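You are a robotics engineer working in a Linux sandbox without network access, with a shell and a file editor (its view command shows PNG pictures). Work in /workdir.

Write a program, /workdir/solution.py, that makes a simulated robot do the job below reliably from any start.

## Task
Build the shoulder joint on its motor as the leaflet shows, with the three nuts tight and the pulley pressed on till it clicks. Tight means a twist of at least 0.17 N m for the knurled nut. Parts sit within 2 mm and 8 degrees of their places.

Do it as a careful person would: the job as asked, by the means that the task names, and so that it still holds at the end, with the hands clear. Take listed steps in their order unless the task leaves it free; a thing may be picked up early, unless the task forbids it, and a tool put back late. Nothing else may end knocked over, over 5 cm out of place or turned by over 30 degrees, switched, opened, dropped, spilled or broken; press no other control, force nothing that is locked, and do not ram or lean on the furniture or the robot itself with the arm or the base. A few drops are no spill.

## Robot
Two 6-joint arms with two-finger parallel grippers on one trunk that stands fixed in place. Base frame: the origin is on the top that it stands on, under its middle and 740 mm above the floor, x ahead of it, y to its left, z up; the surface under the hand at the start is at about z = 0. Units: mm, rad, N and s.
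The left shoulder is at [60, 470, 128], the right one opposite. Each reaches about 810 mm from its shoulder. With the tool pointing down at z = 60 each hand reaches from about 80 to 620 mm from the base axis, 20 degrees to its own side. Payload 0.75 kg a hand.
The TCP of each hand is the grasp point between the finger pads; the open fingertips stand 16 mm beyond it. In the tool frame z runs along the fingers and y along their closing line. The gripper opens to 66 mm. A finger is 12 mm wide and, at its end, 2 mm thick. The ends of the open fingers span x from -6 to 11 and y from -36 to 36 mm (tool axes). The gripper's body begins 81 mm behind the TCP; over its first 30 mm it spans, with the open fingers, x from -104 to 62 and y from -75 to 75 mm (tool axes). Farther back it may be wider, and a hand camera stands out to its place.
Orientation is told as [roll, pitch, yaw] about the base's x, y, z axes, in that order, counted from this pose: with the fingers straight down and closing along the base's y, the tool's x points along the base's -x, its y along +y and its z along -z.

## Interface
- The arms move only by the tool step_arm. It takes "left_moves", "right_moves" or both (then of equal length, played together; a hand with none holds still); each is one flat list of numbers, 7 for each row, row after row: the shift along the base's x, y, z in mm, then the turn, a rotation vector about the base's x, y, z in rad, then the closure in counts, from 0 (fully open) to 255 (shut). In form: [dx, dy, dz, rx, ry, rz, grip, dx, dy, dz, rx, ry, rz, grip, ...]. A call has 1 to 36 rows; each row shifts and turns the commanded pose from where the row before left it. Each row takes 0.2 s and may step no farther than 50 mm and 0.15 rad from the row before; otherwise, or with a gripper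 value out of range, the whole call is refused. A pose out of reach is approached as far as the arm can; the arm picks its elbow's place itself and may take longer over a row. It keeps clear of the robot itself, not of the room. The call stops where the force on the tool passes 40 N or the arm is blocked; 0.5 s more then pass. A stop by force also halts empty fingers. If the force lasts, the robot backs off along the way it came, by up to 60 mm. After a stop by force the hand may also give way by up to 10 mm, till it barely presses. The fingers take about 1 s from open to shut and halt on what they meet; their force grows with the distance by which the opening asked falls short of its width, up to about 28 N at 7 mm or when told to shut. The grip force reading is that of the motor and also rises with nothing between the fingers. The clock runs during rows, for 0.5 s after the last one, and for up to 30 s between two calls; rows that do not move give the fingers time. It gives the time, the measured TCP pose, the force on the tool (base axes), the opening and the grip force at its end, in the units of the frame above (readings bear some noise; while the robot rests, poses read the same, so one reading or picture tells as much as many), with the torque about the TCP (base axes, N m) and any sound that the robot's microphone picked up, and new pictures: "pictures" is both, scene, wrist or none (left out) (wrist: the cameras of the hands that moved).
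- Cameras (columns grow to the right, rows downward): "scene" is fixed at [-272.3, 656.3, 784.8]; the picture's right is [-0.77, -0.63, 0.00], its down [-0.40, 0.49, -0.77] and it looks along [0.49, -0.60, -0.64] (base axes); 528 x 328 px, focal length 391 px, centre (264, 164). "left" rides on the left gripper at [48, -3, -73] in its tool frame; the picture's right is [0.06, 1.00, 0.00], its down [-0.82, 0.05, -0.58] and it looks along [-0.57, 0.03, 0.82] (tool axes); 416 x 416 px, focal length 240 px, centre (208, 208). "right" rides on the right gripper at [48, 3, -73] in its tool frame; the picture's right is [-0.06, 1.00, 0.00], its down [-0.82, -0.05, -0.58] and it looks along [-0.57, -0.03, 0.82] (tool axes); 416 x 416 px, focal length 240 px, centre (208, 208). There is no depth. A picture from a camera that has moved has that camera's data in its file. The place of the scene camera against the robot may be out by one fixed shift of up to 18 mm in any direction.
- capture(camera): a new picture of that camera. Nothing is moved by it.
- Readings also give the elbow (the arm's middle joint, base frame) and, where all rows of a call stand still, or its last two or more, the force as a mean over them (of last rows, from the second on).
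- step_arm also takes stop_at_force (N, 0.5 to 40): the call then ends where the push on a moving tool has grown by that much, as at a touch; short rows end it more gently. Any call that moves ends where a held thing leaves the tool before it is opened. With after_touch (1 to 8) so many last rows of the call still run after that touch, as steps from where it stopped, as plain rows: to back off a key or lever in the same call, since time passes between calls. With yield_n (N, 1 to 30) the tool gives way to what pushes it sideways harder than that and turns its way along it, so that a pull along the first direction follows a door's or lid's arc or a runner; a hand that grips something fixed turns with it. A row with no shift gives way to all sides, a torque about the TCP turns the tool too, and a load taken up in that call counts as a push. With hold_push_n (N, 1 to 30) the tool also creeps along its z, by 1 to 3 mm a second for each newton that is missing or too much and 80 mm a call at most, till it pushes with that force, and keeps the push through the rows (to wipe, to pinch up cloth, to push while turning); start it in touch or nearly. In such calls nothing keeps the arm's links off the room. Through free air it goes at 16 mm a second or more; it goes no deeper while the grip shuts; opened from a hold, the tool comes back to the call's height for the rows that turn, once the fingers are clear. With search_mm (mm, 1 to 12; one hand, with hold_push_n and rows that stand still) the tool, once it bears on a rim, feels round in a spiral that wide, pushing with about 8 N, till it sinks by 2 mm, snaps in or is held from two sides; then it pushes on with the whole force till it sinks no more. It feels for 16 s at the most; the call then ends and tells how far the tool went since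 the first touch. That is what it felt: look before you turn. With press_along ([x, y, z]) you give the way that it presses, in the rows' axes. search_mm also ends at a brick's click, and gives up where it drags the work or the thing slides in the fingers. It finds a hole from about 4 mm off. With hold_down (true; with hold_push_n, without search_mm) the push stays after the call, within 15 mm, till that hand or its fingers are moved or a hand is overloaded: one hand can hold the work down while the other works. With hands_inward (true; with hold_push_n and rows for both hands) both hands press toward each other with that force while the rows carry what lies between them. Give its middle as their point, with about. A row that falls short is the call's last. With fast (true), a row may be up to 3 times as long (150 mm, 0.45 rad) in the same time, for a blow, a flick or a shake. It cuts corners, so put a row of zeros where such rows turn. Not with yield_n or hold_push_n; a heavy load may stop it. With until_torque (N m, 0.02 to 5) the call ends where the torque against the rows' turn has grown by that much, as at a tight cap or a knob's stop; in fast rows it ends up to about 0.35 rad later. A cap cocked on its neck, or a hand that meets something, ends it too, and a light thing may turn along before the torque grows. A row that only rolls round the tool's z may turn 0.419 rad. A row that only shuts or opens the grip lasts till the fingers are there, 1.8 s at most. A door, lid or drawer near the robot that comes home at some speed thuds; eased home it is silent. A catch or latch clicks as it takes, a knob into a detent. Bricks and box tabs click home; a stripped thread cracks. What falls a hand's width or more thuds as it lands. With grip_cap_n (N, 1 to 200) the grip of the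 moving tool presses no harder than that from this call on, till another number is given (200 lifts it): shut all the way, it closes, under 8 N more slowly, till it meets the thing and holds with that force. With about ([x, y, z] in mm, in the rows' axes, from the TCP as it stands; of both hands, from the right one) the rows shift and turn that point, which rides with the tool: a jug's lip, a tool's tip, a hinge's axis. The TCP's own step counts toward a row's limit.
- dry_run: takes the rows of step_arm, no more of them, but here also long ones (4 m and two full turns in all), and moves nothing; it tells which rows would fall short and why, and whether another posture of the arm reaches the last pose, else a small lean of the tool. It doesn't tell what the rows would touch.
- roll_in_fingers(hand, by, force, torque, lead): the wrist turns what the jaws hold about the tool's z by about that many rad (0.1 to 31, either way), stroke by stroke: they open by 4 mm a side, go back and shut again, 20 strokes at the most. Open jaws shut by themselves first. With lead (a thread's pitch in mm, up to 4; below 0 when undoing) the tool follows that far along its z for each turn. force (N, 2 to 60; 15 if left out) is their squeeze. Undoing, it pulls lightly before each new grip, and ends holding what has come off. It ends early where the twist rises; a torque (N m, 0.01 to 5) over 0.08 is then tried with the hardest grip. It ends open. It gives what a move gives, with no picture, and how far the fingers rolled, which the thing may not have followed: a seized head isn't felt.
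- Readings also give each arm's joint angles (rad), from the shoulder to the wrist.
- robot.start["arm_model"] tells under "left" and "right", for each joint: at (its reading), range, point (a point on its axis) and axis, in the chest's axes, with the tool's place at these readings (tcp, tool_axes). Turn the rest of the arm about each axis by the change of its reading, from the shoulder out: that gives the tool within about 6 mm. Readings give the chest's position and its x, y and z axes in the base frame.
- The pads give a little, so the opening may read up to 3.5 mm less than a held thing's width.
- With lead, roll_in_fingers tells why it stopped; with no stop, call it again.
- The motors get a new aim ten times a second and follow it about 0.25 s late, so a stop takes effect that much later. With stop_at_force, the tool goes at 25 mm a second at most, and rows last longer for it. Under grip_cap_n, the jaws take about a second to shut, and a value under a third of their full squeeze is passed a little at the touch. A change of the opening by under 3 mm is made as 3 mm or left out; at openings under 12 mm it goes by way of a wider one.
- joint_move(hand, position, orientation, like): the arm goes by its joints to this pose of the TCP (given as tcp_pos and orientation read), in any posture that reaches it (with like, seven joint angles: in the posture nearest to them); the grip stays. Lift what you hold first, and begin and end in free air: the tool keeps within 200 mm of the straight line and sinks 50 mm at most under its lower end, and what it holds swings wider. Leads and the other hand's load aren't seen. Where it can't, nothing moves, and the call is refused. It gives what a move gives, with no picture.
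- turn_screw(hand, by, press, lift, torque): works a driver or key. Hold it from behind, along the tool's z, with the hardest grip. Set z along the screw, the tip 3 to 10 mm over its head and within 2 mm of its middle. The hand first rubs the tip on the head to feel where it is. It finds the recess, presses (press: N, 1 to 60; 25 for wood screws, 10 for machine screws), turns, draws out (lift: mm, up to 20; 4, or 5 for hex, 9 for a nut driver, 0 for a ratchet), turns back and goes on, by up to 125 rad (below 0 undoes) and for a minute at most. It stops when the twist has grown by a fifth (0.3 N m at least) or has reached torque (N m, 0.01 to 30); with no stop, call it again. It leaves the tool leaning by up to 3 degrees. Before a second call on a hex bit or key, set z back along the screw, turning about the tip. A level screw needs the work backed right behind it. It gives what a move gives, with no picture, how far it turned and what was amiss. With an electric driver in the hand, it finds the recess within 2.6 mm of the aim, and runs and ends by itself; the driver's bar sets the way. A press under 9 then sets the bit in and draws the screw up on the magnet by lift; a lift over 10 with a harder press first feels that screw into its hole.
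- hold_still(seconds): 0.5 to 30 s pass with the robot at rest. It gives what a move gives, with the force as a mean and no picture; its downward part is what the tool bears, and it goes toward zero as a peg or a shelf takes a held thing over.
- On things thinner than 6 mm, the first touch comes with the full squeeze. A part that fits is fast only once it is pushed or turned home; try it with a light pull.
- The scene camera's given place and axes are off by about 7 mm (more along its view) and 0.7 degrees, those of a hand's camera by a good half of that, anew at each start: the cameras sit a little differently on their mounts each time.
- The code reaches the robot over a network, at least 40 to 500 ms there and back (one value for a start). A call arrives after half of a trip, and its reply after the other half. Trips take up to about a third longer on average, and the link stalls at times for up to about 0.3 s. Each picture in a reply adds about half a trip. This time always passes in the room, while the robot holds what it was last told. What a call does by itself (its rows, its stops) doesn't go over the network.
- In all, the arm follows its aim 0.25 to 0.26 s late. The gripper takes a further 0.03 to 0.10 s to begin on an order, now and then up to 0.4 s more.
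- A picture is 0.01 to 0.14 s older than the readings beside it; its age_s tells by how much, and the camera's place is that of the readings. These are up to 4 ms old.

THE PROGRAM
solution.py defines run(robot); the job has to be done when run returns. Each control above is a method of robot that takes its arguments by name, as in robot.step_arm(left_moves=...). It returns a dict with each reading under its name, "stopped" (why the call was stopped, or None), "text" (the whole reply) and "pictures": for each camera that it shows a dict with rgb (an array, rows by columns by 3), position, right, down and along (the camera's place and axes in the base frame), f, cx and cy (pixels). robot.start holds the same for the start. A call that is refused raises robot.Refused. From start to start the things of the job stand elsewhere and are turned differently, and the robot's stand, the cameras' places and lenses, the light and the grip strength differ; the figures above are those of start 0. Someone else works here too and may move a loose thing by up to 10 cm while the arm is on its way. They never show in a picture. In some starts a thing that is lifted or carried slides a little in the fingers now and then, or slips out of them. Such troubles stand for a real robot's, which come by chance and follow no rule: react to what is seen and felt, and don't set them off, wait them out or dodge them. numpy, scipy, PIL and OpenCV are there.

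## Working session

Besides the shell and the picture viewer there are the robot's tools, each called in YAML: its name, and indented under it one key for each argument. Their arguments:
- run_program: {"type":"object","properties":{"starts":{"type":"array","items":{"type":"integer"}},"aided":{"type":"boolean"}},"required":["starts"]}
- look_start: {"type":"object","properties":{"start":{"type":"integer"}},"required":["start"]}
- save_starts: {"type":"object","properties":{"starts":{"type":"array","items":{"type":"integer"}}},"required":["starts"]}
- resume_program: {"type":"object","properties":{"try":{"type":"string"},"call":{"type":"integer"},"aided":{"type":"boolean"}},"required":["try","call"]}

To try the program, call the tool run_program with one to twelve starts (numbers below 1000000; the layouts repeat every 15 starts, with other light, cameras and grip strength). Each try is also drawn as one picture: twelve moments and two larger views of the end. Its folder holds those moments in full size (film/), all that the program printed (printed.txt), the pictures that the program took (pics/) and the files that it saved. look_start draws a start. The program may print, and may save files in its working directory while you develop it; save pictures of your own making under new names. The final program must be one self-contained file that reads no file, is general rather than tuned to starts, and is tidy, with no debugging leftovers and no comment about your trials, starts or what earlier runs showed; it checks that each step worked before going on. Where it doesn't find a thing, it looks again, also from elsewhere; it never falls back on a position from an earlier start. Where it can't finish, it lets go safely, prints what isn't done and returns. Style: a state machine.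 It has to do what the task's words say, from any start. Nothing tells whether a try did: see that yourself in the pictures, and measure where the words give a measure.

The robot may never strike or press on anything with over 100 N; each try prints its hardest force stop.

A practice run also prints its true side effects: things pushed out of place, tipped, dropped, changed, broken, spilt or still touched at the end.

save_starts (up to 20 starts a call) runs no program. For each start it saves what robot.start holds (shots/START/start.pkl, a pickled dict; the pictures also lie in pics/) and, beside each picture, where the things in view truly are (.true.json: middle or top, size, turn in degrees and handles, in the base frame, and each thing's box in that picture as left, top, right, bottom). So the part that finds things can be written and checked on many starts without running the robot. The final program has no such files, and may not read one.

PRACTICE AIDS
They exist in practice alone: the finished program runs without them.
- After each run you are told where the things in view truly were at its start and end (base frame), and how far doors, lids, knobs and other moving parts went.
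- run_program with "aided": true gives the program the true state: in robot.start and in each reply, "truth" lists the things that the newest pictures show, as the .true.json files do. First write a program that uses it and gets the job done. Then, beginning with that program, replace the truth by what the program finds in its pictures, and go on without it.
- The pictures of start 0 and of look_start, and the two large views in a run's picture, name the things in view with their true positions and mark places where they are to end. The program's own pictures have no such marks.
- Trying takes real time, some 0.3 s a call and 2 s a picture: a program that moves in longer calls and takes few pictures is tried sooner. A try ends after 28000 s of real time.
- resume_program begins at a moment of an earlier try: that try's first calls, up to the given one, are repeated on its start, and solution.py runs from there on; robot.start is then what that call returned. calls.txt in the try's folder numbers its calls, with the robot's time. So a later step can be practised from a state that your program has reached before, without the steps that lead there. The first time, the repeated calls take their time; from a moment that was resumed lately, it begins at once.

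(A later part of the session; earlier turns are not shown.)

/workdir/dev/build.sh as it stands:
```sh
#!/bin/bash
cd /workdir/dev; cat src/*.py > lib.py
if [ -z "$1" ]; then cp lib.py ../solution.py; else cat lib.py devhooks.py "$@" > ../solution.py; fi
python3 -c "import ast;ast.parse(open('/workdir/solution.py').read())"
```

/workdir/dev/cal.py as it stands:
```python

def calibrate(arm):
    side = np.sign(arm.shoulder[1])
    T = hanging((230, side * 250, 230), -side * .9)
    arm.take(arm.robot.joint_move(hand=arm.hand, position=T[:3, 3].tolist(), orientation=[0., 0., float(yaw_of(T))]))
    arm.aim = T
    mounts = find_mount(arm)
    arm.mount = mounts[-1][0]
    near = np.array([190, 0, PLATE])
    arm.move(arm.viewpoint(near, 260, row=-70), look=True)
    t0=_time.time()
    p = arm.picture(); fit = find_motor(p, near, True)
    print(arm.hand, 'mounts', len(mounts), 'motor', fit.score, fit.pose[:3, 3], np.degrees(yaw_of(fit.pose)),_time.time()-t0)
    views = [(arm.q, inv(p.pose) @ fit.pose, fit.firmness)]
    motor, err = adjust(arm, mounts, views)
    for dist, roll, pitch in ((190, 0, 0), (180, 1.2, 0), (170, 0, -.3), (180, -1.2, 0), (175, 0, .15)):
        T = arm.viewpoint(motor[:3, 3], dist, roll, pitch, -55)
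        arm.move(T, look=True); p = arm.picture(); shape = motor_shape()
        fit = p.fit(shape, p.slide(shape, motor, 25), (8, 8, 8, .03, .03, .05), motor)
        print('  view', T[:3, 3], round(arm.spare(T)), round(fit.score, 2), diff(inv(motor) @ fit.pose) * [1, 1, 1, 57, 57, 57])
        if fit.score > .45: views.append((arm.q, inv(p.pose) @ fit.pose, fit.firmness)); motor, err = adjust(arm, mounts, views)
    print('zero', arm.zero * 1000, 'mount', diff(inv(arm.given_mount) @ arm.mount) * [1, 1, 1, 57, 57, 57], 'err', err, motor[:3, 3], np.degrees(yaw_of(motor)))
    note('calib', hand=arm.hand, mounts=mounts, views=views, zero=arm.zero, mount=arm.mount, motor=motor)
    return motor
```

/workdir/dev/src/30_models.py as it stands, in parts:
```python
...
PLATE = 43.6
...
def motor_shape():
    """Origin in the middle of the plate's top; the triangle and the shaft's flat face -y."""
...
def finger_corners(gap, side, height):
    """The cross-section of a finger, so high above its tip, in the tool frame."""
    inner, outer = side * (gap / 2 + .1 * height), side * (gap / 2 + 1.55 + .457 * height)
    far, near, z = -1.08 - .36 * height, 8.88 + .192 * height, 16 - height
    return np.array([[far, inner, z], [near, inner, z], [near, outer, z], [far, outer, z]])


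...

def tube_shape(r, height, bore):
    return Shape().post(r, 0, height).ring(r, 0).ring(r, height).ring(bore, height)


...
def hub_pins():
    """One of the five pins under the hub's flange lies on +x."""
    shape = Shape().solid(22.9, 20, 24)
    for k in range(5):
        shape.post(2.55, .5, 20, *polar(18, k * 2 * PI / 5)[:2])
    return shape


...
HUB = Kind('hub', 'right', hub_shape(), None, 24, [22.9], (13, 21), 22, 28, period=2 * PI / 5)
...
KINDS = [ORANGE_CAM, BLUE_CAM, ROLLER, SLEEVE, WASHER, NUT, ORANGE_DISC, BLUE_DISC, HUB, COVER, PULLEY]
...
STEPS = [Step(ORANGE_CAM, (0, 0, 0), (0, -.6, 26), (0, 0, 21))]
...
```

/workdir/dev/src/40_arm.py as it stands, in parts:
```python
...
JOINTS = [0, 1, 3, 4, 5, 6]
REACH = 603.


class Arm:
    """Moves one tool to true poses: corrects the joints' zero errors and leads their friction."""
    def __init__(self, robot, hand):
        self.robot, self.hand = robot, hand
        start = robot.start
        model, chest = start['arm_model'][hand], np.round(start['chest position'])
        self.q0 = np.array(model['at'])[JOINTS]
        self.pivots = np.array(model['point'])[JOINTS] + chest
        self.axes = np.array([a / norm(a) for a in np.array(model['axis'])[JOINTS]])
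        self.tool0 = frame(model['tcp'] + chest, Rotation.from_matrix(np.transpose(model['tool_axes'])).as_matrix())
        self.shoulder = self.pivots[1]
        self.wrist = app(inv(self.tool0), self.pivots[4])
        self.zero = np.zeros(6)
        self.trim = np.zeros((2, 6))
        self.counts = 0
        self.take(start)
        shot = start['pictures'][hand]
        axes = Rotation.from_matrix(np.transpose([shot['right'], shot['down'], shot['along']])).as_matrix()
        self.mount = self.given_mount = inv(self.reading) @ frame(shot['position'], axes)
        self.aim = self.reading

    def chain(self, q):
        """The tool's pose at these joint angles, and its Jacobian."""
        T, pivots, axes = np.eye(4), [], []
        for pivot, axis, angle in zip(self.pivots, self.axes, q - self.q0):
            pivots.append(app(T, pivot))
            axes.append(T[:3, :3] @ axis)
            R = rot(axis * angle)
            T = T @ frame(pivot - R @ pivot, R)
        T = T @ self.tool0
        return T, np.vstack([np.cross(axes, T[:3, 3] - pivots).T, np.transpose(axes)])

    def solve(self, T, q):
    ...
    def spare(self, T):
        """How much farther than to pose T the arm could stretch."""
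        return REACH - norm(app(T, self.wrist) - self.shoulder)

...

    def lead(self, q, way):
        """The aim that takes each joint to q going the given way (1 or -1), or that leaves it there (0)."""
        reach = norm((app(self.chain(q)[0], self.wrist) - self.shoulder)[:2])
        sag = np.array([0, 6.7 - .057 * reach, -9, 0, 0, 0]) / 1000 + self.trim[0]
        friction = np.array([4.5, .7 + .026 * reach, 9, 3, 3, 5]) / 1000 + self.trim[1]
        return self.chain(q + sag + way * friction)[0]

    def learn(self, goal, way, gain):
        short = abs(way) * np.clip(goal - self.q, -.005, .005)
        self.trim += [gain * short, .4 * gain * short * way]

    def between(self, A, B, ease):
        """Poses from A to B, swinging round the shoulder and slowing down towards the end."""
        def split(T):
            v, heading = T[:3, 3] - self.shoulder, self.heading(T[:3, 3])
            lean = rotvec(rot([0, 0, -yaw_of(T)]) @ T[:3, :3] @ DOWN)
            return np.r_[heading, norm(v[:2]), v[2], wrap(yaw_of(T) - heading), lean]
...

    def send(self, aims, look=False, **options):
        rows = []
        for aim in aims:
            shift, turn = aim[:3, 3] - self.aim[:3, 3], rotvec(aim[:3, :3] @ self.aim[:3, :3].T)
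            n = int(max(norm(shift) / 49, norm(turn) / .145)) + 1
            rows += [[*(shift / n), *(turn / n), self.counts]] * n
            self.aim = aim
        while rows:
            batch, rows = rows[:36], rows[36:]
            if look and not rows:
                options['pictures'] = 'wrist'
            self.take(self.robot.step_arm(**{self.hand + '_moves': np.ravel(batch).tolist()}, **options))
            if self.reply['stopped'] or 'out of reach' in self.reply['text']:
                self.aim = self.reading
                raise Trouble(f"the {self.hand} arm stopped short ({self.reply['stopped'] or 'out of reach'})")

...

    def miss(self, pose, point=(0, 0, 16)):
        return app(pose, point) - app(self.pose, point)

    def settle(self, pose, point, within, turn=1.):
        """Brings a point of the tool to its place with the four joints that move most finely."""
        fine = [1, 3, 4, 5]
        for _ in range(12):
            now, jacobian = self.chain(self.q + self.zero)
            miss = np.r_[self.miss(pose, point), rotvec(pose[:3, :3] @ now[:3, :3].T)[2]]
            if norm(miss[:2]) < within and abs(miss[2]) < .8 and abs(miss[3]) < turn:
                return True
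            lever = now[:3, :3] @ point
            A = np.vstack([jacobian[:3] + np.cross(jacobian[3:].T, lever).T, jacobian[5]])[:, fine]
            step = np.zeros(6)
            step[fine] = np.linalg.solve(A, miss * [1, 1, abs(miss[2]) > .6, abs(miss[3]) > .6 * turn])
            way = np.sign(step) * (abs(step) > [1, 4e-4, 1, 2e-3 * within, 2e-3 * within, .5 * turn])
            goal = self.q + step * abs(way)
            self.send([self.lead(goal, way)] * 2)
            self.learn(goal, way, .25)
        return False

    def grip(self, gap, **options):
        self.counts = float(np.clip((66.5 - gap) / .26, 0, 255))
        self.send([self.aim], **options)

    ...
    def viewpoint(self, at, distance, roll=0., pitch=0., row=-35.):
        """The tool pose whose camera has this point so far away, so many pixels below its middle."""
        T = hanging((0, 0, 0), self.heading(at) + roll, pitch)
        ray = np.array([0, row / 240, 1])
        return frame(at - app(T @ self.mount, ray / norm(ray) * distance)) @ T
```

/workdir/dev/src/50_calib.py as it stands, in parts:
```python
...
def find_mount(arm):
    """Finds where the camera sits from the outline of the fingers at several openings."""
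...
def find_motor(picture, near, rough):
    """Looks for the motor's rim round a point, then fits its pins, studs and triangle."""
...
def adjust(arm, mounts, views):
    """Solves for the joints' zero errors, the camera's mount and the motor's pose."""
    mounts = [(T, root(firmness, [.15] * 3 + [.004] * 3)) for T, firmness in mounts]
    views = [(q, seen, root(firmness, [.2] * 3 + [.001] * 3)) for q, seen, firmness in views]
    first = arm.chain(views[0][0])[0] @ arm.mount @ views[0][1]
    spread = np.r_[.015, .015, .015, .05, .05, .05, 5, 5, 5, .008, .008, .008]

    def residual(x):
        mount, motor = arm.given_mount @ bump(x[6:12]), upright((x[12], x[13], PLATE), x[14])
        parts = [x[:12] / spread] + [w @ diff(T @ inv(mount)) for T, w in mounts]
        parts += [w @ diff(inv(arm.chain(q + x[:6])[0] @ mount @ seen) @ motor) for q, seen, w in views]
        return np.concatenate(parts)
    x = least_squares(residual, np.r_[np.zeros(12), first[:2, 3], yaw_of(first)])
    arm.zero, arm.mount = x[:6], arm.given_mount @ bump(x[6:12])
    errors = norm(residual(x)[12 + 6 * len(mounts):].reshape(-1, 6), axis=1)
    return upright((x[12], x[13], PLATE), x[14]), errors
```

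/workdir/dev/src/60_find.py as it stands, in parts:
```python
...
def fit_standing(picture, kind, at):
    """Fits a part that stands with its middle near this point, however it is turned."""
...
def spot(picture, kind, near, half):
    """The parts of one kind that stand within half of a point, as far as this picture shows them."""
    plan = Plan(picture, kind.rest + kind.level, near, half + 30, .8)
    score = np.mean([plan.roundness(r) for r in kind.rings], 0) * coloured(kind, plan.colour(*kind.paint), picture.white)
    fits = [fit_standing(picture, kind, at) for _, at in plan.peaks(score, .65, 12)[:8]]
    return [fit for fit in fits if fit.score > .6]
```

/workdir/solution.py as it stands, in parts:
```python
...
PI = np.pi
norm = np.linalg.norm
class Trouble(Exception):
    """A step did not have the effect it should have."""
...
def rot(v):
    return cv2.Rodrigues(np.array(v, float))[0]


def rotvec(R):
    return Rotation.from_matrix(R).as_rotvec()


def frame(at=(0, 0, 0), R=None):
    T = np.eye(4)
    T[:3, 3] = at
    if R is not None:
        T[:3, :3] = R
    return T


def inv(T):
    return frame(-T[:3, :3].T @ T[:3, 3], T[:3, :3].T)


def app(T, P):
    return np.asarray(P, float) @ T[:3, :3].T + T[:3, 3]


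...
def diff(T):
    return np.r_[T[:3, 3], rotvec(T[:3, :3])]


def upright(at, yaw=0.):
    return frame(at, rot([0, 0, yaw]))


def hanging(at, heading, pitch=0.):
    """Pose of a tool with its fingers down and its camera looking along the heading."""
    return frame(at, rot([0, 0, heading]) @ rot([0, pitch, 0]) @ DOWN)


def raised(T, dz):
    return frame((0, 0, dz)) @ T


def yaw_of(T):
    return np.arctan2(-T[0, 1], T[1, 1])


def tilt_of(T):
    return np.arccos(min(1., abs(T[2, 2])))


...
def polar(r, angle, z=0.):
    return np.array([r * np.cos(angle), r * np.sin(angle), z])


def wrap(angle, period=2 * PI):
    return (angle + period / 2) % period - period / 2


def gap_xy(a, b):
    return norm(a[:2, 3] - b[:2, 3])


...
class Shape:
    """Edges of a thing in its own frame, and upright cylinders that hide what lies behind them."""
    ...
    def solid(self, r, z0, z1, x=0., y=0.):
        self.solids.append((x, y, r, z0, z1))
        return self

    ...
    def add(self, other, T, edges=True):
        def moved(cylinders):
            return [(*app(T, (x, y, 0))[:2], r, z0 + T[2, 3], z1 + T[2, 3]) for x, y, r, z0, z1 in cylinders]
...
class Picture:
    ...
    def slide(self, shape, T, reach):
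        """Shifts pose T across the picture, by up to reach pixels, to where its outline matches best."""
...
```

View /workdir/tmp/m.png

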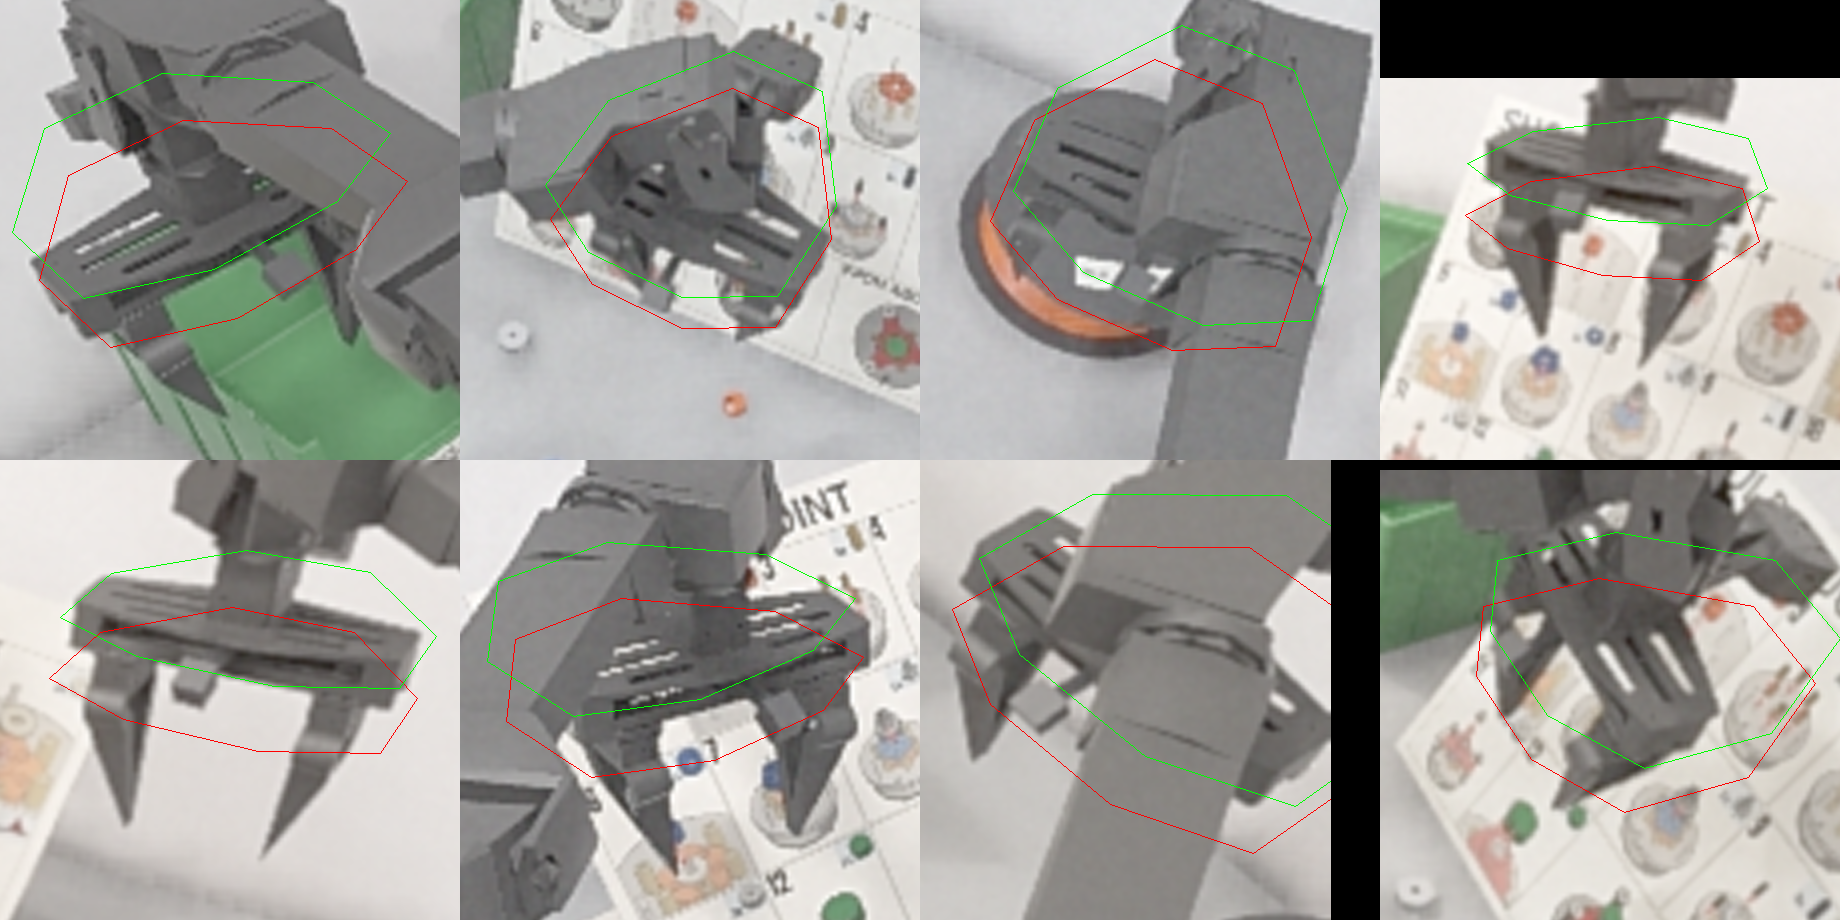

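```bash
cd /workdir/dev; python3 - <<'E'
s=open('src/30_models.py').read()
s=s.replace('''def tube_shape(''','''def rim_points(corners, n):
    return np.vstack([np.linspace(a, b, n, endpoint=False) for a, b in zip(corners, np.roll(corners, -1, 0))])


def tool_points(gap):
    """Points on the outside of the fingers, the hand camera and the gripper's body."""
    fingers = [rim_points(finger_corners(gap, side, h), 5) for side in (-1, 1) for h in (*range(0, 44, 3), 55, 70)]
    camera = [(x, y, -64) for x in (38, 50, 62) for y in (-14, 0, 14)]
    body = [rim_points([(far, -30, z), (far, 30, z), (-35, 82, z), (35, 82, z), (62, 30, z), (62, -30, z), (35, -82, z), (-35, -82, z)], 4)
            for far, z in ((-70, -81), (-110, -108), (-125, -140))]
    return np.vstack(fingers + [camera] + body)


def pole_shape():
    """The post of the head camera, which stands between the arms and leans back."""
    shape = Shape().solid(50, 0, 60).solid(42, 60, 105)
    for z in range(105, 400, 25):
        shape.solid(24, z, z + 25, -.31 * (z - 68))
    return shape


def tube_shape(''')
open('src/30_models.py','w').write(s)

s=open('src/40_arm.py').read()
s=s.replace("REACH = 603.\n","REACH = 603.\nWALL = -562.    # the right elbow has to stay on this side of the wall\n")
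s=s.replace("""        T = T @ self.tool0
        return T,""","""        T, self.elbow = T @ self.tool0, pivots[2]
        return T,""")
a=s.index("    def lead(");
s=s[:a]+'''    def joints(self, T, q=None):
        """The joint readings at which the tool truly has pose T."""
        if q is None:
            heading = self.heading(T[:3, 3])
            q = np.array([heading * self.axes[0, 2], 0, 1.6, 0, 1.5, wrap(heading - yaw_of(T))])
        return self.solve(T, q + self.zero) - self.zero

    def off_wall(self, T, q):
        """Joint readings for pose T, leaning the tool outward if the elbow would otherwise meet the wall."""
        axis = polar(.01, self.heading(T[:3, 3]) + PI / 2)
        for k in range(60):
            q = self.joints(frame(T[:3, 3], rot(k * axis) @ T[:3, :3]), q)
            if self.elbow[1] > WALL:
                return q
        raise Trouble('a pose is too near the wall')

'''+s[a:]
a=s.index("    def send(");b=s.index("    def miss(")
s=s[:a]+'''    def rows(self, aims):
        rows, last = [], self.aim
        for aim in aims:
            shift, turn = aim[:3, 3] - last[:3, 3], rotvec(aim[:3, :3] @ last[:3, :3].T)
            n = int(max(norm(shift) / 49, norm(turn) / .145)) + 1
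            rows += [[*(shift / n), *(turn / n), self.counts]] * n
            last = aim
        return rows

    def send(self, aims, look=False, **options):
        rows, self.aim = self.rows(aims), aims[-1]
        while rows:
            batch, rows = rows[:36], rows[36:]
            if look and not rows:
                options['pictures'] = 'wrist'
            self.take(self.robot.step_arm(**{self.hand + '_moves': np.ravel(batch).tolist()}, **options))
            if self.reply['stopped'] or 'out of reach' in self.reply['text']:
                self.aim = self.reading
                raise Trouble(f"the {self.hand} arm stopped short ({self.reply['stopped'] or 'out of reach'})")

    def plan(self, poses):
        """The aims for a way through these poses, the joints at its end and the way each last moved."""
        q, last, aims, way = self.q, self.pose, [], np.zeros(6)
        for k, pose in enumerate(poses):
            for T in self.between(last, pose, k == len(poses) - 1):
                new = self.off_wall(T, q)
                moving = abs(new - q) > 4e-4
                way, q = np.where(moving, np.sign(new - q), way), np.where(moving, new, q)
                aims.append(self.lead(q, way))
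            last = pose
        return aims, q, way

    def reaches(self, *poses):
        try:
            aims = self.plan(poses)[0]
        except Trouble:
            return False
        rows, last = [], self.aim
        for aim in aims[::-(len(aims) // 12 + 1)][::-1]:
            rows += [*(aim[:3, 3] - last[:3, 3]), *rotvec(aim[:3, :3] @ last[:3, :3].T), self.counts]
            last = aim
        return 'short' not in self.robot.dry_run(**{self.hand + '_moves': [float(v) for v in rows]})['text']

    def move(self, *poses, look=False, free=True, **options):
        """Goes through the poses; in free air it learns the friction from where it ends."""
        aims, q, way = self.plan(poses)
        self.send(aims + aims[-1:], look, **options)
        if free:
            self.learn(q, way, .25)

    def nudge(self, offsets, **options):
        """Moves single joints by these offsets from where they are, while friction holds the others."""
        aims, last, way = [], np.zeros(6), np.zeros(6)
        for offset in offsets:
            way = np.where(offset == last, way, np.sign(offset - last))
            aims.append(self.lead(self.q + offset, way))
            last = offset
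        self.send(aims + aims[-1:], **options)

'''+s[b:]
a=s.index("    def settle(");b=s.index("    def grip(")
s=s[:a]+'''    def fine_steps(self, point):
        """Joint steps that shift a point of the tool by 1 mm along x, y and z and turn it about z.

        They use only the shoulder's lift and the wrist, which have the least friction."""
        now, jacobian = self.chain(self.q + self.zero)
        shift = jacobian[:3] + np.cross(jacobian[3:].T, now[:3, :3] @ point).T
        steps = np.zeros((6, 4))
        steps[FINE] = np.linalg.inv(np.vstack([shift, jacobian[5]])[:, FINE])
        return steps

    def settle(self, pose, point, within, turn=1.):
        """Brings a point of the tool to its place, and the tool's turn with it."""
        for _ in range(12):
            miss = np.r_[self.miss(pose, point), rotvec(pose[:3, :3] @ self.pose[:3, :3].T)[2]]
            if norm(miss[:2]) < within and abs(miss[2]) < .8 and abs(miss[3]) < turn:
                break
            step = self.fine_steps(point) @ (miss * [1, 1, abs(miss[2]) > .6, abs(miss[3]) > .6 * turn])
            step *= abs(step) > [1, 4e-4, 1, 2e-3 * within, 2e-3 * within, .5 * turn]
            goal = self.q + step
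            self.nudge([step])
            self.learn(goal, np.sign(step), .25)

'''+s[b:]
s=s.replace("REACH = 603.","FINE = [1, 3, 4, 5]\nREACH = 603.")
s=s.replace("        self.aim = self.reading\n\n    def chain","        self.aim = self.reading\n        self.motor, self.stock = None, []\n\n    def chain")
s=s.replace("self.aim, self.goal = self.reading, self.q","self.aim = self.reading")
open('src/40_arm.py','w').write(s)

s=open('src/50_calib.py').read()
s+='''

def calibrate(arm):
    """Measures the arm's errors, and where the motor is, from several views of the motor."""
    mounts = find_mount(arm)
    if not mounts:
        raise Trouble(f'the {arm.hand} camera does not show the fingers')
    arm.mount = mounts[-1][0]
    for x, y in ((190, 0), (190, 90), (190, -90), (270, 0)):
        near = np.array([x, y, PLATE])
        arm.move(arm.viewpoint(near, 260, row=-70), look=True)
        picture = arm.picture()
        fit = find_motor(picture, near, True)
        if fit.score > .5:
            break
    else:
        raise Trouble('the motor was not found')
    views = [(arm.q, inv(picture.pose) @ fit.pose, fit.firmness)]
    arm.motor, shape = adjust(arm, mounts, views), motor_shape()
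    for distance, roll, pitch in ((190, 0, 0), (180, 1.2, 0), (170, 0, -.3), (180, -1.2, 0), (175, 0, .15)):
        view = arm.viewpoint(arm.motor[:3, 3], distance, roll, pitch, -55)
        if arm.spare(view) > 5:
            arm.move(view, look=True)
            picture = arm.picture()
            fit = picture.fit(shape, picture.slide(shape, arm.motor, 25), (8, 8, 8, .03, .03, .05), arm.motor)
            if fit.score > .45:
                views.append((arm.q, inv(picture.pose) @ fit.pose, fit.firmness))
                arm.motor = adjust(arm, mounts, views)
    if len(views) < 3:
        raise Trouble(f'the {arm.hand} camera got too few clear views of the motor')
'''
s=s.replace("""    errors = norm(residual(x)[12 + 6 * len(mounts):].reshape(-1, 6), axis=1)
    return upright((x[12], x[13], PLATE), x[14]), errors""","""    return upright((x[12], x[13], PLATE), x[14])""")
open('src/50_calib.py','w').write(s)
E
cat >> src/60_find.py <<'E'


class Sighting:
    def __init__(self, kind, fit):
        self.kind, self.pose, self.score = kind, fit.pose, fit.score
        self.at = app(fit.pose, kind.middle)


def take_stock(arm, picture, kinds, near, half):
    """Notes the loose parts of these kinds that a picture shows, and forgets those that are gone."""
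    seen = sorted((Sighting(kind, fit) for kind in kinds for fit in spot(picture, kind, near, half)), key=lambda s: -s.score)
    fresh = []
    for item in seen:
        if gap_xy(item.pose, arm.motor) > 72 and all(norm((item.at - other.at)[:2]) > 12 for other in fresh):
            fresh.append(item)
    arm.stock = fresh + [old for old in arm.stock if all(norm((old.at - new.at)[:2]) > 12 for new in fresh)]
    return fresh


def pin_turn(picture, hub):
    """Turns the hub's pose to where the picture shows its pins; None if it does not show them clearly."""
    pins = hub_pins()
    fits = [picture.fit(pins, upright(hub[:3, 3], turn), (.05, .05, .05, .001, .001, .05), reaches=(1.5, 1, .8))
            for turn in np.arange(24) * HUB.period / 24]
    best = max(fits, key=lambda fit: fit.score)
    rival = max(fit.score for fit in fits if abs(wrap(yaw_of(fit.pose) - yaw_of(best.pose), HUB.period)) > .17)
    return yaw_of(best.pose), best.score - rival
E
cat > src/70_plan.py <<'E'


# ---------------------------------------------------------------- choosing grips and ways

PAD_MIDDLE = 3.9


def in_hand(kind, heading, x, y, lean):
    """The part's pose in the tool frame, for a grip round (x, y) with the tool so turned and leaning."""
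    tool = hanging((x, y, kind.bite + 6 * abs(lean)), heading, lean) @ frame((-PAD_MIDDLE, 0, -16))
    return inv(tool)


def twins(kind, pose, step=PI / 18):
    """All the poses in which a part is the same as in this one."""
    return [pose @ upright((0, 0, 0), turn) for turn in np.arange(0, 2 * PI - .01, kind.period or step)]


def awkwardness(arm, T, gap, obstacles):
    """How much speaks against a pose of the tool; 100 or more rules it out."""
    roll = abs(wrap(yaw_of(T) - arm.heading(T[:3, 3])))
    if roll > 2.6 or arm.spare(raised(T, 45)) < 0:
        return np.inf
    points = app(T, tool_points(gap))
    room = obstacles.distance(points)
    pole = pole_shape().distance(points)
    leaflet = (points[:, 0] - .55 * points[:, 2]).max() - 300
    wrist = app(T, arm.wrist)
    cost = 4 * roll ** 2 + 4 * max(0, 5 - room) ** 2 + .1 * max(0, 30 - pole) ** 2 + .01 * max(0, leaflet) ** 2
    cost += .02 * max(0, 25 - arm.spare(raised(T, 45))) ** 2
    if norm((wrist - arm.shoulder)[:2]) < 200:
        arm.joints(raised(T, 8))
        cost += 100 * (arm.elbow[1] < WALL) + 4 * roll ** 2
    return cost


def route(arm, goal, height):
    """Poses that lead to the goal at no less than this height, well clear of the pole."""
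    start = arm.pose
    if gap_xy(start, goal) < 25 and abs(wrap(yaw_of(start) - yaw_of(goal))) < .3:
        return [goal]
    poses = [raised(T, max(0, height - T[2, 3])) for T in (start, goal)]
    pole, points = pole_shape(), tool_points(66)[::2]
    ends = min(pole.distance(app(T, points)) for T in poses)
    if min(pole.distance(app(T, points)) for T in arm.between(*poses, False)) < min(25, ends - 3):
        at = np.array([200, .3 * arm.shoulder[1], max(T[2, 3] for T in poses)])
        poses.insert(1, hanging(at, arm.heading(at)))
    return poses + [goal]
E
cat > src/80_job.py <<'E'


# ---------------------------------------------------------------- the job, as a state machine

SURVEY = ((270, 90), (60, 170), (290, 280), (110, 290))
HOVER = 45.
CRUISE = 135.


class Job:
    """Each state is a method that does one thing, checks it and returns the next state."""

    def __init__(self, robot):
        self.robot = robot
        self.arms = {hand: Arm(robot, hand) for hand in ('left', 'right')}
        self.arm = None
        self.todo, self.done = list(STEPS), []
        self.part = self.grip = self.held = self.seat = None
        self.tries = 0

    @property
    def step(self):
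        return self.todo[0]

    @property
    def kind(self):
        return self.step.kind

    def assembly(self):
        shape = motor_shape()
        for step in self.done:
            shape.add(step.kind.shape, step.seat)
        return shape

    def obstacles(self):
        shape = Shape().solid(68, 0, PLATE, *self.arm.motor[:2, 3]).add(self.assembly(), self.arm.motor, edges=False)
        for item in self.arm.stock:
            if item is not self.part:
                shape.add(item.kind.shape, item.pose, edges=False)
        return shape

    def travel(self, goal, look=True):
        hang = 0 if self.held is None else max(0, self.kind.bite)
        self.arm.move(*route(self.arm, goal, CRUISE + hang), look=look)

    def rest_pose(self, arm):
        side = np.sign(arm.shoulder[1])
        return hanging((250, side * 300, 220), -side * .73)

    def use(self, hand):
        if self.arm is not self.arms[hand]:
            if self.arm is not None:
                self.travel(self.rest_pose(self.arm), look=False)
            self.arm = self.arms[hand]

    def look_at_motor(self, picture):
        shape, motor = self.assembly(), self.arm.motor
        fit = picture.fit(shape, motor, (2, 2, .7, .004, .004, .02))
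        if fit.score < .55:
            fit = picture.fit(shape, picture.slide(shape, motor, 30), (10, 10, .7, .004, .004, .1))
        debug('motor', score=fit.score, n=fit.count, d=diff(inv(motor) @ fit.pose))
        if fit.score < .45:
            raise Trouble('the motor is not where it was')
        return fit.pose

    def look_at_held(self, picture):
        kind, tool = self.kind, self.arm.pose
        spread = (1, 1, .8, .01, .01, .03 if kind.period and kind is not HUB else .001)
        fit = picture.fit(kind.shape, tool @ self.held, spread)
        debug('held', score=fit.score, n=fit.count, d=diff(inv(self.held) @ inv(tool) @ fit.pose), gap=self.arm.gap)
        if fit.score < .5:
            raise Trouble(f'the {kind.name} is not in the fingers')
        self.held = inv(tool) @ fit.pose
        picture.in_front = [(kind.shape, fit.pose)]

    # ---- states

    def start(self):
        for arm in self.arms.values():
            T = self.rest_pose(arm)
            arm.take(self.robot.joint_move(hand=arm.hand, position=T[:3, 3].tolist(), orientation=[0., 0., float(yaw_of(T))]))
            arm.aim = T
        return self.next_part

    def next_part(self):
        if not self.todo:
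            return self.finish
        self.use(self.kind.hand)
        if self.arm.motor is None:
            calibrate(self.arm)
            return self.survey
        return self.choose

    def survey(self):
        arm = self.arm
        arm.stock = []
        for x, y in SURVEY:
            at = np.array([x, y * np.sign(arm.shoulder[1]), 0.])
            self.travel(arm.viewpoint(at, 310, 0, .12, -110))
            take_stock(arm, arm.picture(), KINDS, at, 210)
        debug('stock', items=[(s.kind.name, *map(int, s.at[:2])) for s in arm.stock])
        return self.choose

    def choose(self):
        """Picks one of the parts seen, and the grip that suits both its place and its seat."""
        arm, kind = self.arm, self.kind
        parts = [item for item in arm.stock if item.kind is kind]
        if not parts:
            raise Trouble(f'no {kind.name} was found')
        self.part = max(parts, key=lambda item: item.at[0] - abs(item.at[1]))
        if kind is HUB and not hasattr(self.part, 'turned'):
            return self.find_pins
        obstacles, seat = self.obstacles(), raised(arm.motor @ self.step.seat, self.step.above)
        grips = kind.grips or [(turn, *kind.middle[:2]) for turn in np.arange(0, kind.period or .1, PI / 18)]
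        options = []
        for lean in (0, .07, .14, .21) if kind.rest == 0 and kind.grips is None else (0,):
            for grip in grips[:2] if kind.grips else grips:
                held = in_hand(kind, *grip, lean)
                takes = [(awkwardness(arm, T @ inv(held), kind.width + 9, obstacles), k) for k, T in enumerate(twins(kind, self.part.pose))]
                puts = [(awkwardness(arm, T @ inv(held), kind.width + 4, obstacles), k) for k, T in enumerate(twins(kind, seat))]
                options += [(cost + min(puts)[0] + 200 * lean, k, min(puts)[1], held) for cost, k in takes]
        options.sort(key=lambda option: option[0])
        for cost, take, put, held in options[:40]:
            tool = twins(kind, self.part.pose)[take] @ inv(held)
            if cost < 200 and arm.reaches(*route(arm, raised(tool, HOVER), CRUISE), tool):
                self.grip, self.seat = held, twins(kind, self.step.seat)[put]
                self.part.pose = twins(kind, self.part.pose)[take]
                debug('choose', kind=kind.name, cost=cost, at=self.part.at, roll=wrap(yaw_of(tool) - arm.heading(tool[:3, 3])), lean=tilt_of(held))
                return self.approach
        raise Trouble(f'the {kind.name} cannot be reached')

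    def find_pins(self):
        """Looks under the hub's flange from the side to see how its pins stand."""
        arm, part = self.arm, self.part
        views = [hanging(part.at + polar(-62, turn, 62), turn) for turn in np.arange(24) * PI / 12]
        obstacles = self.obstacles()
        views.sort(key=lambda T: awkwardness(arm, T, 66, obstacles))
        view = next(T for T in views if arm.reaches(*route(arm, T, CRUISE)))
        self.travel(view)
        picture = arm.picture()
        pose = fit_standing(picture, HUB, part.at).pose
        turn, margin = pin_turn(picture, pose)
        debug('pins', turn=np.degrees(turn), margin=margin)
        part.pose, part.turned = upright(pose[:3, 3], turn), True
        return self.choose

    def refit(self, picture):
        """Where the chosen part now stands, if it is still there."""
        kind, pose = self.kind, self.part.pose
        spread = (4, 4, .8, .003, .003, .05 if kind.period and kind is not HUB else .001)
        fit = picture.fit(kind.shape, picture.slide(kind.shape, pose, 12), spread, upright((*pose[:2, 3], kind.rest), yaw_of(pose)))
        debug('refit', score=fit.score, n=fit.count, d=diff(inv(pose) @ fit.pose), z=fit.pose[2, 3])
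        if fit.score > .55:
            self.part.pose = upright(fit.pose[:3, 3], yaw_of(fit.pose))
        return fit.score > .55

    def approach(self):
        arm = self.arm
        arm.counts = 0
        self.travel(raised(self.part.pose @ inv(self.grip), HOVER))
        picture = arm.picture()
        if self.refit(picture):
            return self.take
        arm.stock.remove(self.part)
        take_stock(arm, picture, [self.kind], self.part.at, 130)
        return self.choose if any(item.kind is self.kind for item in arm.stock) else self.survey

    def take(self):
        arm, kind = self.arm, self.kind
        arm.grip(kind.width + 9)
        arm.move(self.part.pose @ inv(self.grip), look=True)
        if not self.refit(arm.picture()):
            arm.move(raised(arm.pose, HOVER))
            return self.approach
        arm.settle(self.part.pose @ inv(self.grip), np.array([PAD_MIDDLE, 0, 12]), .7, .02)
        held = inv(arm.pose) @ self.part.pose
        arm.grip(0)
        debug('take', gap=arm.gap, force=arm.reply[arm.hand + '_gripper_force'], off=app(held, kind.middle) - app(self.grip, kind.middle))
        self.held = frame((0, (app(self.grip, kind.middle) - app(held, kind.middle))[1], 0)) @ held
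        arm.stock.remove(self.part)
        arm.move(raised(arm.pose, 12), raised(arm.pose, HOVER), look=True, free=False)
        self.look_at_held(arm.picture())
        return self.carry

    def tool_at(self, point):
        """The tool pose that has the held part upright, turned as on its seat, at a point of the motor."""
        return self.target @ frame(point, self.seat[:3, :3]) @ inv(self.held)

    def carry(self):
        self.target = self.arm.motor
        self.travel(self.tool_at(self.step.gates[0] + (0, 0, 14)))
        picture = self.arm.picture()
        self.look_at_held(picture)
        self.target = self.look_at_motor(picture)
        return self.insert

    def where(self):
        """The held part's origin in the motor's frame."""
        return (inv(self.target) @ self.arm.pose @ self.held)[:3, 3]

    def insert(self):
        arm, step, kind = self.arm, self.step, self.kind
        for gate in step.gates:
            arm.move(self.tool_at(gate + (0, 0, 3)), look=gate is step.gates[0], free=gate is step.gates[0])
            if gate is step.gates[0]:
                picture = arm.picture()
                self.look_at_held(picture)
                self.target = self.look_at_motor(picture)
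            lower = np.zeros(6)
            lower[1] = 1 / norm((arm.pose[:3, 3] - arm.shoulder)[:2])
            hover = arm.chain(arm.joints(self.tool_at(gate), arm.q) - 2.5 * lower + arm.zero)[0]
            arm.settle(hover, self.held[:3, 3], .25, .005 if kind.period else 1.)
            debug('hover', off=self.where() - gate)
            arm.nudge([lower * depth for depth in (1.5, 3, 4.5, 6.5)])
            debug('plunge', off=self.where() - gate, F=arm.reply[arm.hand + '_ft_force'])
            if self.where()[2] > gate[2] - 2 and not self.wiggle(gate[2] - 2, lower):
                arm.move(self.tool_at(step.gates[0] + (0, 0, 8)), free=False)
                self.tries += 1
                if self.tries > 3:
                    raise Trouble(f'the {kind.name} does not go on')
                return self.insert
        bottom = step.seat[:3, 3] + (0, 0, step.above)
        while self.where()[2] > bottom[2] + .7:
            before = self.where()[2]
            arm.move(self.tool_at((*bottom[:2], max(before - 7, bottom[2] - (2 if not step.above else 0)))), free=False)
            debug('down', off=self.where() - bottom, F=arm.reply[arm.hand + '_ft_force'])
            if before - self.where()[2] < 1 and (self.where()[2] < bottom[2] + 2 or not self.wiggle(before - 2, lower)):
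                break
        return self.release

    def wiggle(self, height, lower):
        """Circles the part on what it rests on, pressing lightly, till it sinks below this height."""
        arm = self.arm
        for radius in (1.5, 3):
            steps = arm.fine_steps(self.held[:3, 3])
            turn = .012 * radius * bool(self.kind.period)
            path = [(radius * np.sin(k * PI / 32) * np.cos(k * PI / 4), radius * np.sin(k * PI / 32) * np.sin(k * PI / 4), 0, turn * np.sin(k * PI / 8)) for k in range(33)]
            arm.nudge([4 * lower + steps @ p * [0, 0, 0, 1, 1, 1] for p in path])
            debug('wiggle', at=self.where(), F=arm.reply[arm.hand + '_ft_force'])
            if self.where()[2] < height:
                return True
        return False

    def release(self):
        arm = self.arm
        arm.nudge([np.zeros(6)])
        arm.grip(self.kind.width + 5)
        self.held = None
        arm.move(raised(arm.pose, 15), raised(arm.pose, HOVER), free=False)
        arm.counts = 0
        return self.check

    def check(self):
        picture, step = self.arm.picture(), self.step
        self.done.append(step)
        motor = self.look_at_motor(picture)
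        self.done.pop()
        picture.in_front = [(self.assembly(), motor)]
        fit = picture.fit(step.kind.shape, motor @ step.seat, (.4, .4, 3, .01, .01, .02))
        debug('check', score=fit.score, n=fit.count, d=diff(inv(motor @ step.seat) @ fit.pose))
        self.done.append(self.todo.pop(0))
        self.tries = 0
        return self.next_part

    def finish(self):
        self.travel(self.rest_pose(self.arm), look=False)
E
cat > devhooks.py <<'E'


# ---- development only
import pickle as _pickle, time as _time, base64 as _b64, zlib as _zlib, traceback as _tb
LOG = []; NOTES = []; LINES = []; BASE = [0]; STATES = {}
class Proxy:
    def __init__(s, r): s._r = r; s.start = r.start; s.Refused = r.Refused
    def __getattr__(s, name):
        f = getattr(s._r, name)
        def g(**k):
            rep = f(**k)
            LOG.append(dict(n=BASE[0] + len(LOG) + 1, name=name, args=k, reply={a: b for a, b in rep.items() if a != 'pictures'}, pics=list(rep.get('pictures') or [])))
            extra = [l for l in rep['text'].split('\n') if not l.startswith(('left_', 'right_', 't:', 'chest', 'left joints allow', 'right joints allow', 'every row', 'hardest press', 'stops so far'))and l.strip()]
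            if extra: LINES.append('    %d %s says: %s' % (LOG[-1]['n'], name, ' | '.join(extra)[:400]))
            return rep
        return g
def note(tag, **k): NOTES.append(dict(tag=tag, n=BASE[0] + len(LOG), **k))
def _f(v):
    if isinstance(v, (float, np.floating)): return '%.2f' % v
    if isinstance(v, np.ndarray) and v.shape == (6,): v = v * [1, 1, 1, 57.3, 57.3, 57.3]
    if isinstance(v, np.ndarray): return '[' + ' '.join('%.2f' % x for x in v.ravel()) + ']'
    return str(v)
def debug(tag, **k):
    note(tag, **k); LINES.append('  %d %s ' % (BASE[0] + len(LOG), tag) + ' '.join('%s=%s' % (a, _f(b)) for a, b in k.items()))
def dump():
    _pickle.dump(dict(log=LOG, notes=NOTES, states=STATES), open('log.pkl', 'wb')); open('trace.txt', 'w').write('\n'.join(LINES) + '\n')
_picture = Arm.picture
def _lpicture(s, *a, **k):
    p = _picture(s, *a, **k)
    note('pic', hand=s.hand, q=s.q, gap=s.gap, pose=p.pose, zero=s.zero, mount=s.mount, f=p.f); return p
Arm.picture = _lpicture
np.set_printoptions(precision=2, suppress=True, linewidth=200)
def _plain(v):
    if isinstance(v, Kind): return ('K', KINDS.index(v))
    if isinstance(v, Step): return ('S', STEPS.index(v))
    if isinstance(v, Sighting): return ('G', {a: _plain(b) for a, b in vars(v).items()})
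    if isinstance(v, list): return ('L', [_plain(x) for x in v])
    return ('V', v)
def _rich(v):
    t, x = v
    if t == 'G': o = Sighting.__new__(Sighting); o.__dict__.update({a: _rich(b) for a, b in x.items()}); return o
    return KINDS[x] if t == 'K' else STEPS[x] if t == 'S' else [_rich(y) for y in x] if t == 'L' else x
def snapshot(job, state):
    d = dict(state=state, hand=job.arm and job.arm.hand, job={a: _plain(b) for a, b in vars(job).items() if a not in ('robot', 'arms', 'arm') and not callable(b)},
             arms={h: {a: _plain(b) for a, b in vars(m).items() if a not in ('robot', 'reply')} for h, m in job.arms.items()})
    STATES[BASE[0] + len(LOG), state] = _pickle.dumps(d)
def restore(robot, blob, n):
    d = _pickle.loads(_zlib.decompress(_b64.b64decode(blob))); BASE[0] = n
    class R0: pass
    init = Arm.__init__; Arm.__init__ = lambda s, r, h: None
    job = Job(robot); Arm.__init__ = init
    job.__dict__.update({a: _rich(b) for a, b in d['job'].items()})
    for h, m in d['arms'].items():
        a = job.arms[h]; a.__dict__.update({k: _rich(b) for k, b in m.items()}); a.robot = robot; a.reply = {'pictures': {}}
        if job.part is not None: a.stock = [job.part if s.kind is job.part.kind and np.allclose(s.pose, job.part.pose) else s for s in a.stock]
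    job.arm = job.arms.get(d['hand'])
    return job, getattr(job, d['state'])
RESUME = None; STOP = 99
def run(robot):
    robot = Proxy(robot); t0 = _time.time()
    if RESUME: job, state = restore(robot, *RESUME)
    else: job = Job(robot); state = job.start
    try:
        while state and len(job.done) < STOP:
            LINES.append('%d %s %s t=%s' % (BASE[0] + len(LOG), state.__name__.upper(), job.todo[0].kind.name if job.todo else '', next((l['reply']['t'] for l in LOG[::-1] if 't' in l['reply']), 0)))
            snapshot(job, state.__name__)
            state = job.advance(state) if hasattr(job, 'advance') else state()
    except Exception as e:
        LINES.append(_tb.format_exc()); print('EXC', repr(e))
    finally:
        print('done', len(job.done), 'real', int(_time.time() - t0)); dump()
E
cat > res.py <<'E'
"""res.py RUN CALL STATE [STOP] -> builds solution.py that resumes there; res.py STOP -> builds one from the start"""
import sys,glob,pickle,zlib,base64,os
a=sys.argv[1:]
if len(a)<3: t='STOP = %s\n'%(a[0] if a else 99)
else:
    st=pickle.load(open(sorted(glob.glob(f'/workdir/runs/{a[0]}*'))[0]+'/log.pkl','rb'))['states']
    t='RESUME = (%r, %s)\nSTOP = %s\n'%(base64.b64encode(zlib.compress(st[int(a[1]),a[2]])),a[1],a[3] if len(a)>3 else 99)
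open('/workdir/dev/_cfg.py','w').write(t);os.system('/workdir/dev/build.sh _cfg.py '+os.environ.get('X',''))
E
python3 res.py 8; python3 -c "
import sys;sys.path.insert(0,'..');import solution"
```

```text
(no output)
```

run_program:
  starts: [0]
  aided: true

```text
start 0: the program ran to its end; ended at 61 s after 20 calls; force stops 0; side effects: none; picture: runs/013_start0/film.png
truly, at the start (base frame, mm): shoulder motor middle [174.0, -16.0, 43.0], turned -85.0 degrees; brass roller middle [-9.0, 258.0, 19.0], turned -76.0 degrees; brass roller middle [4.0, 210.0, 19.0], turned -76.0 degrees; brass roller middle [16.0, 162.0, 19.0], turned -76.0 degrees; brass roller middle [29.0, 113.0, 19.0], turned -76.0 degrees; brass roller middle [40.0, 271.0, 19.0], turned -76.0 degrees; brass roller middle [52.0, 222.0, 19.0], turned -76.0 degrees; spacer sleeve middle [65.0, 174.0, 23.0], turned -76.0 degrees; spacer sleeve middle [77.0, 126.0, 23.0], turned -76.0 degrees; spacer sleeve middle [88.0, 283.0, 23.0], turned -76.0 degrees; nylon washer middle [126.0, 138.0, 17.0], turned -76.0 degrees; orange cam middle [286.0, 122.0, 5.0], turned -99.0 degrees; orange lobed disc middle [89.0, -174.0, 5.0], turned -96.0 degrees; blue cam middle [188.0, 218.0, 5.0], turned -83.0 degrees; blue lobed disc middle [174.0, -147.0, 5.0], turned -102.0 degrees; output hub middle [-11.0, -253.0, 27.0], turned -86.0 degrees
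truly, at the end (base frame, mm): shoulder motor middle [174.0, -16.0, 43.0], turned -85.0 degrees; brass roller middle [-9.0, 258.0, 19.0], turned -76.0 degrees; brass roller middle [4.0, 210.0, 19.0], turned -76.0 degrees; brass roller middle [16.0, 162.0, 19.0], turned -76.0 degrees; brass roller middle [29.0, 113.0, 19.0], turned -76.0 degrees; brass roller middle [40.0, 271.0, 19.0], turned -76.0 degrees; brass roller middle [52.0, 222.0, 19.0], turned -76.0 degrees; spacer sleeve middle [65.0, 174.0, 23.0], turned -76.0 degrees; spacer sleeve middle [77.0, 126.0, 23.0], turned -76.0 degrees; spacer sleeve middle [88.0, 283.0, 23.0], turned -76.0 degrees; nylon washer middle [126.0, 138.0, 17.0], turned -76.0 degrees; orange cam middle [286.0, 122.0, 5.0], turned -99.0 degrees; orange lobed disc middle [89.0, -174.0, 5.0], turned -96.0 degrees; blue cam middle [188.0, 218.0, 5.0], turned -83.0 degrees; blue lobed disc middle [174.0, -147.0, 5.0], turned -102.0 degrees; output hub middle [-11.0, -253.0, 27.0], turned -86.0 degrees
EXC TypeError("dict() got multiple values for keyword argument 'n'")
done 0 real 61
```

```bash
cd /workdir/dev; sed -i 's/n=fit.count/cnt=fit.count/' src/80_job.py; python3 res.py 8; cat ../runs/013_start0/trace.txt | head -12
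```

```text
0 START orange cam t=0
2 NEXT_PART orange cam t=3.1
14 SURVEY orange cam t=34.6
  18 stock items=[('washer', 134, 139), ('blue cam', 197, 218), ('roller', 0, 259), ('roller', 49, 271), ('roller', 13, 211), ('roller', 61, 223), ('sleeve', 74, 174), ('orange cam', 295, 123), ('sleeve', 86, 126), ('sleeve', 97, 284), ('nut', 270, 386), ('nut', 320, 171), ('nut', 269, 244), ('roller', 26, 162), ('roller', 39, 114)]
18 CHOOSE orange cam t=53.1
  19 choose kind=orange cam cost=32.11 at=[295.22 123.25 -0.10] roll=-0.62 lean=0.00
19 APPROACH orange cam t=53.1
Traceback (most recent call last):
  File "solution.py", line 1233, in run
    state = job.advance(state) if hasattr(job, 'advance') else state()
                                                               ~~~~~^^
  File "solution.py", line 1062, in approach
```

run_program:
  starts: [0]
  aided: true

```text
start 0: the program ran to its end; ended at 483 s after 250 calls; force stops 0; side effects: none; picture: runs/014_start0/film.png
truly, at the start (base frame, mm): shoulder motor middle [174.0, -16.0, 43.0], turned -85.0 degrees; brass roller middle [-9.0, 258.0, 19.0], turned -76.0 degrees; brass roller middle [4.0, 210.0, 19.0], turned -76.0 degrees; brass roller middle [16.0, 162.0, 19.0], turned -76.0 degrees; brass roller middle [29.0, 113.0, 19.0], turned -76.0 degrees; brass roller middle [40.0, 271.0, 19.0], turned -76.0 degrees; brass roller middle [52.0, 222.0, 19.0], turned -76.0 degrees; spacer sleeve middle [65.0, 174.0, 23.0], turned -76.0 degrees; spacer sleeve middle [77.0, 126.0, 23.0], turned -76.0 degrees; spacer sleeve middle [88.0, 283.0, 23.0], turned -76.0 degrees; nylon washer middle [126.0, 138.0, 17.0], turned -76.0 degrees; orange cam middle [286.0, 122.0, 5.0],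 turned -99.0 degrees; orange lobed disc middle [89.0, -174.0, 5.0], turned -96.0 degrees; blue cam middle [188.0, 218.0, 5.0], turned -83.0 degrees; blue lobed disc middle [174.0, -147.0, 5.0], turned -102.0 degrees; output hub middle [-11.0, -253.0, 27.0], turned -86.0 degrees
truly, at the end (base frame, mm): shoulder motor middle [174.0, -16.0, 43.0], turned -85.0 degrees; brass roller middle [145.0, -37.0, 55.0], turned -40.0 degrees; brass roller middle [170.0, 19.0, 55.0], turned -58.0 degrees; brass roller middle [206.0, -31.0, 55.0], turned -75.0 degrees; brass roller middle [177.0, -52.0, 55.0], turned -72.0 degrees; brass roller middle [142.0, -2.0, 55.0], turned -41.0 degrees; brass roller middle [202.0, 4.0, 55.0], turned -109.0 degrees; spacer sleeve middle [66.0, 181.0, 23.0], turned -77.0 degrees; spacer sleeve middle [78.0, 133.0, 23.0], turned -77.0 degrees; spacer sleeve middle [92.0, 291.0, 23.0], turned -77.0 degrees; nylon washer middle [126.0, 144.0, 17.0], turned -77.0 degrees; orange cam middle [174.0, -19.0, 49.0], turned -85.0 degrees; orange lobed disc middle [177.0, -17.0, 62.0], turned -157.0 degrees; blue cam middle [188.0, 218.0, 5.0], turned -83.0 degrees; blue lobed disc middle [174.0, -147.0, 5.0], turned -102.0 degrees; output hub middle [-11.0, -253.0, 27.0], turned -86.0 degrees
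done 8 real 603
```

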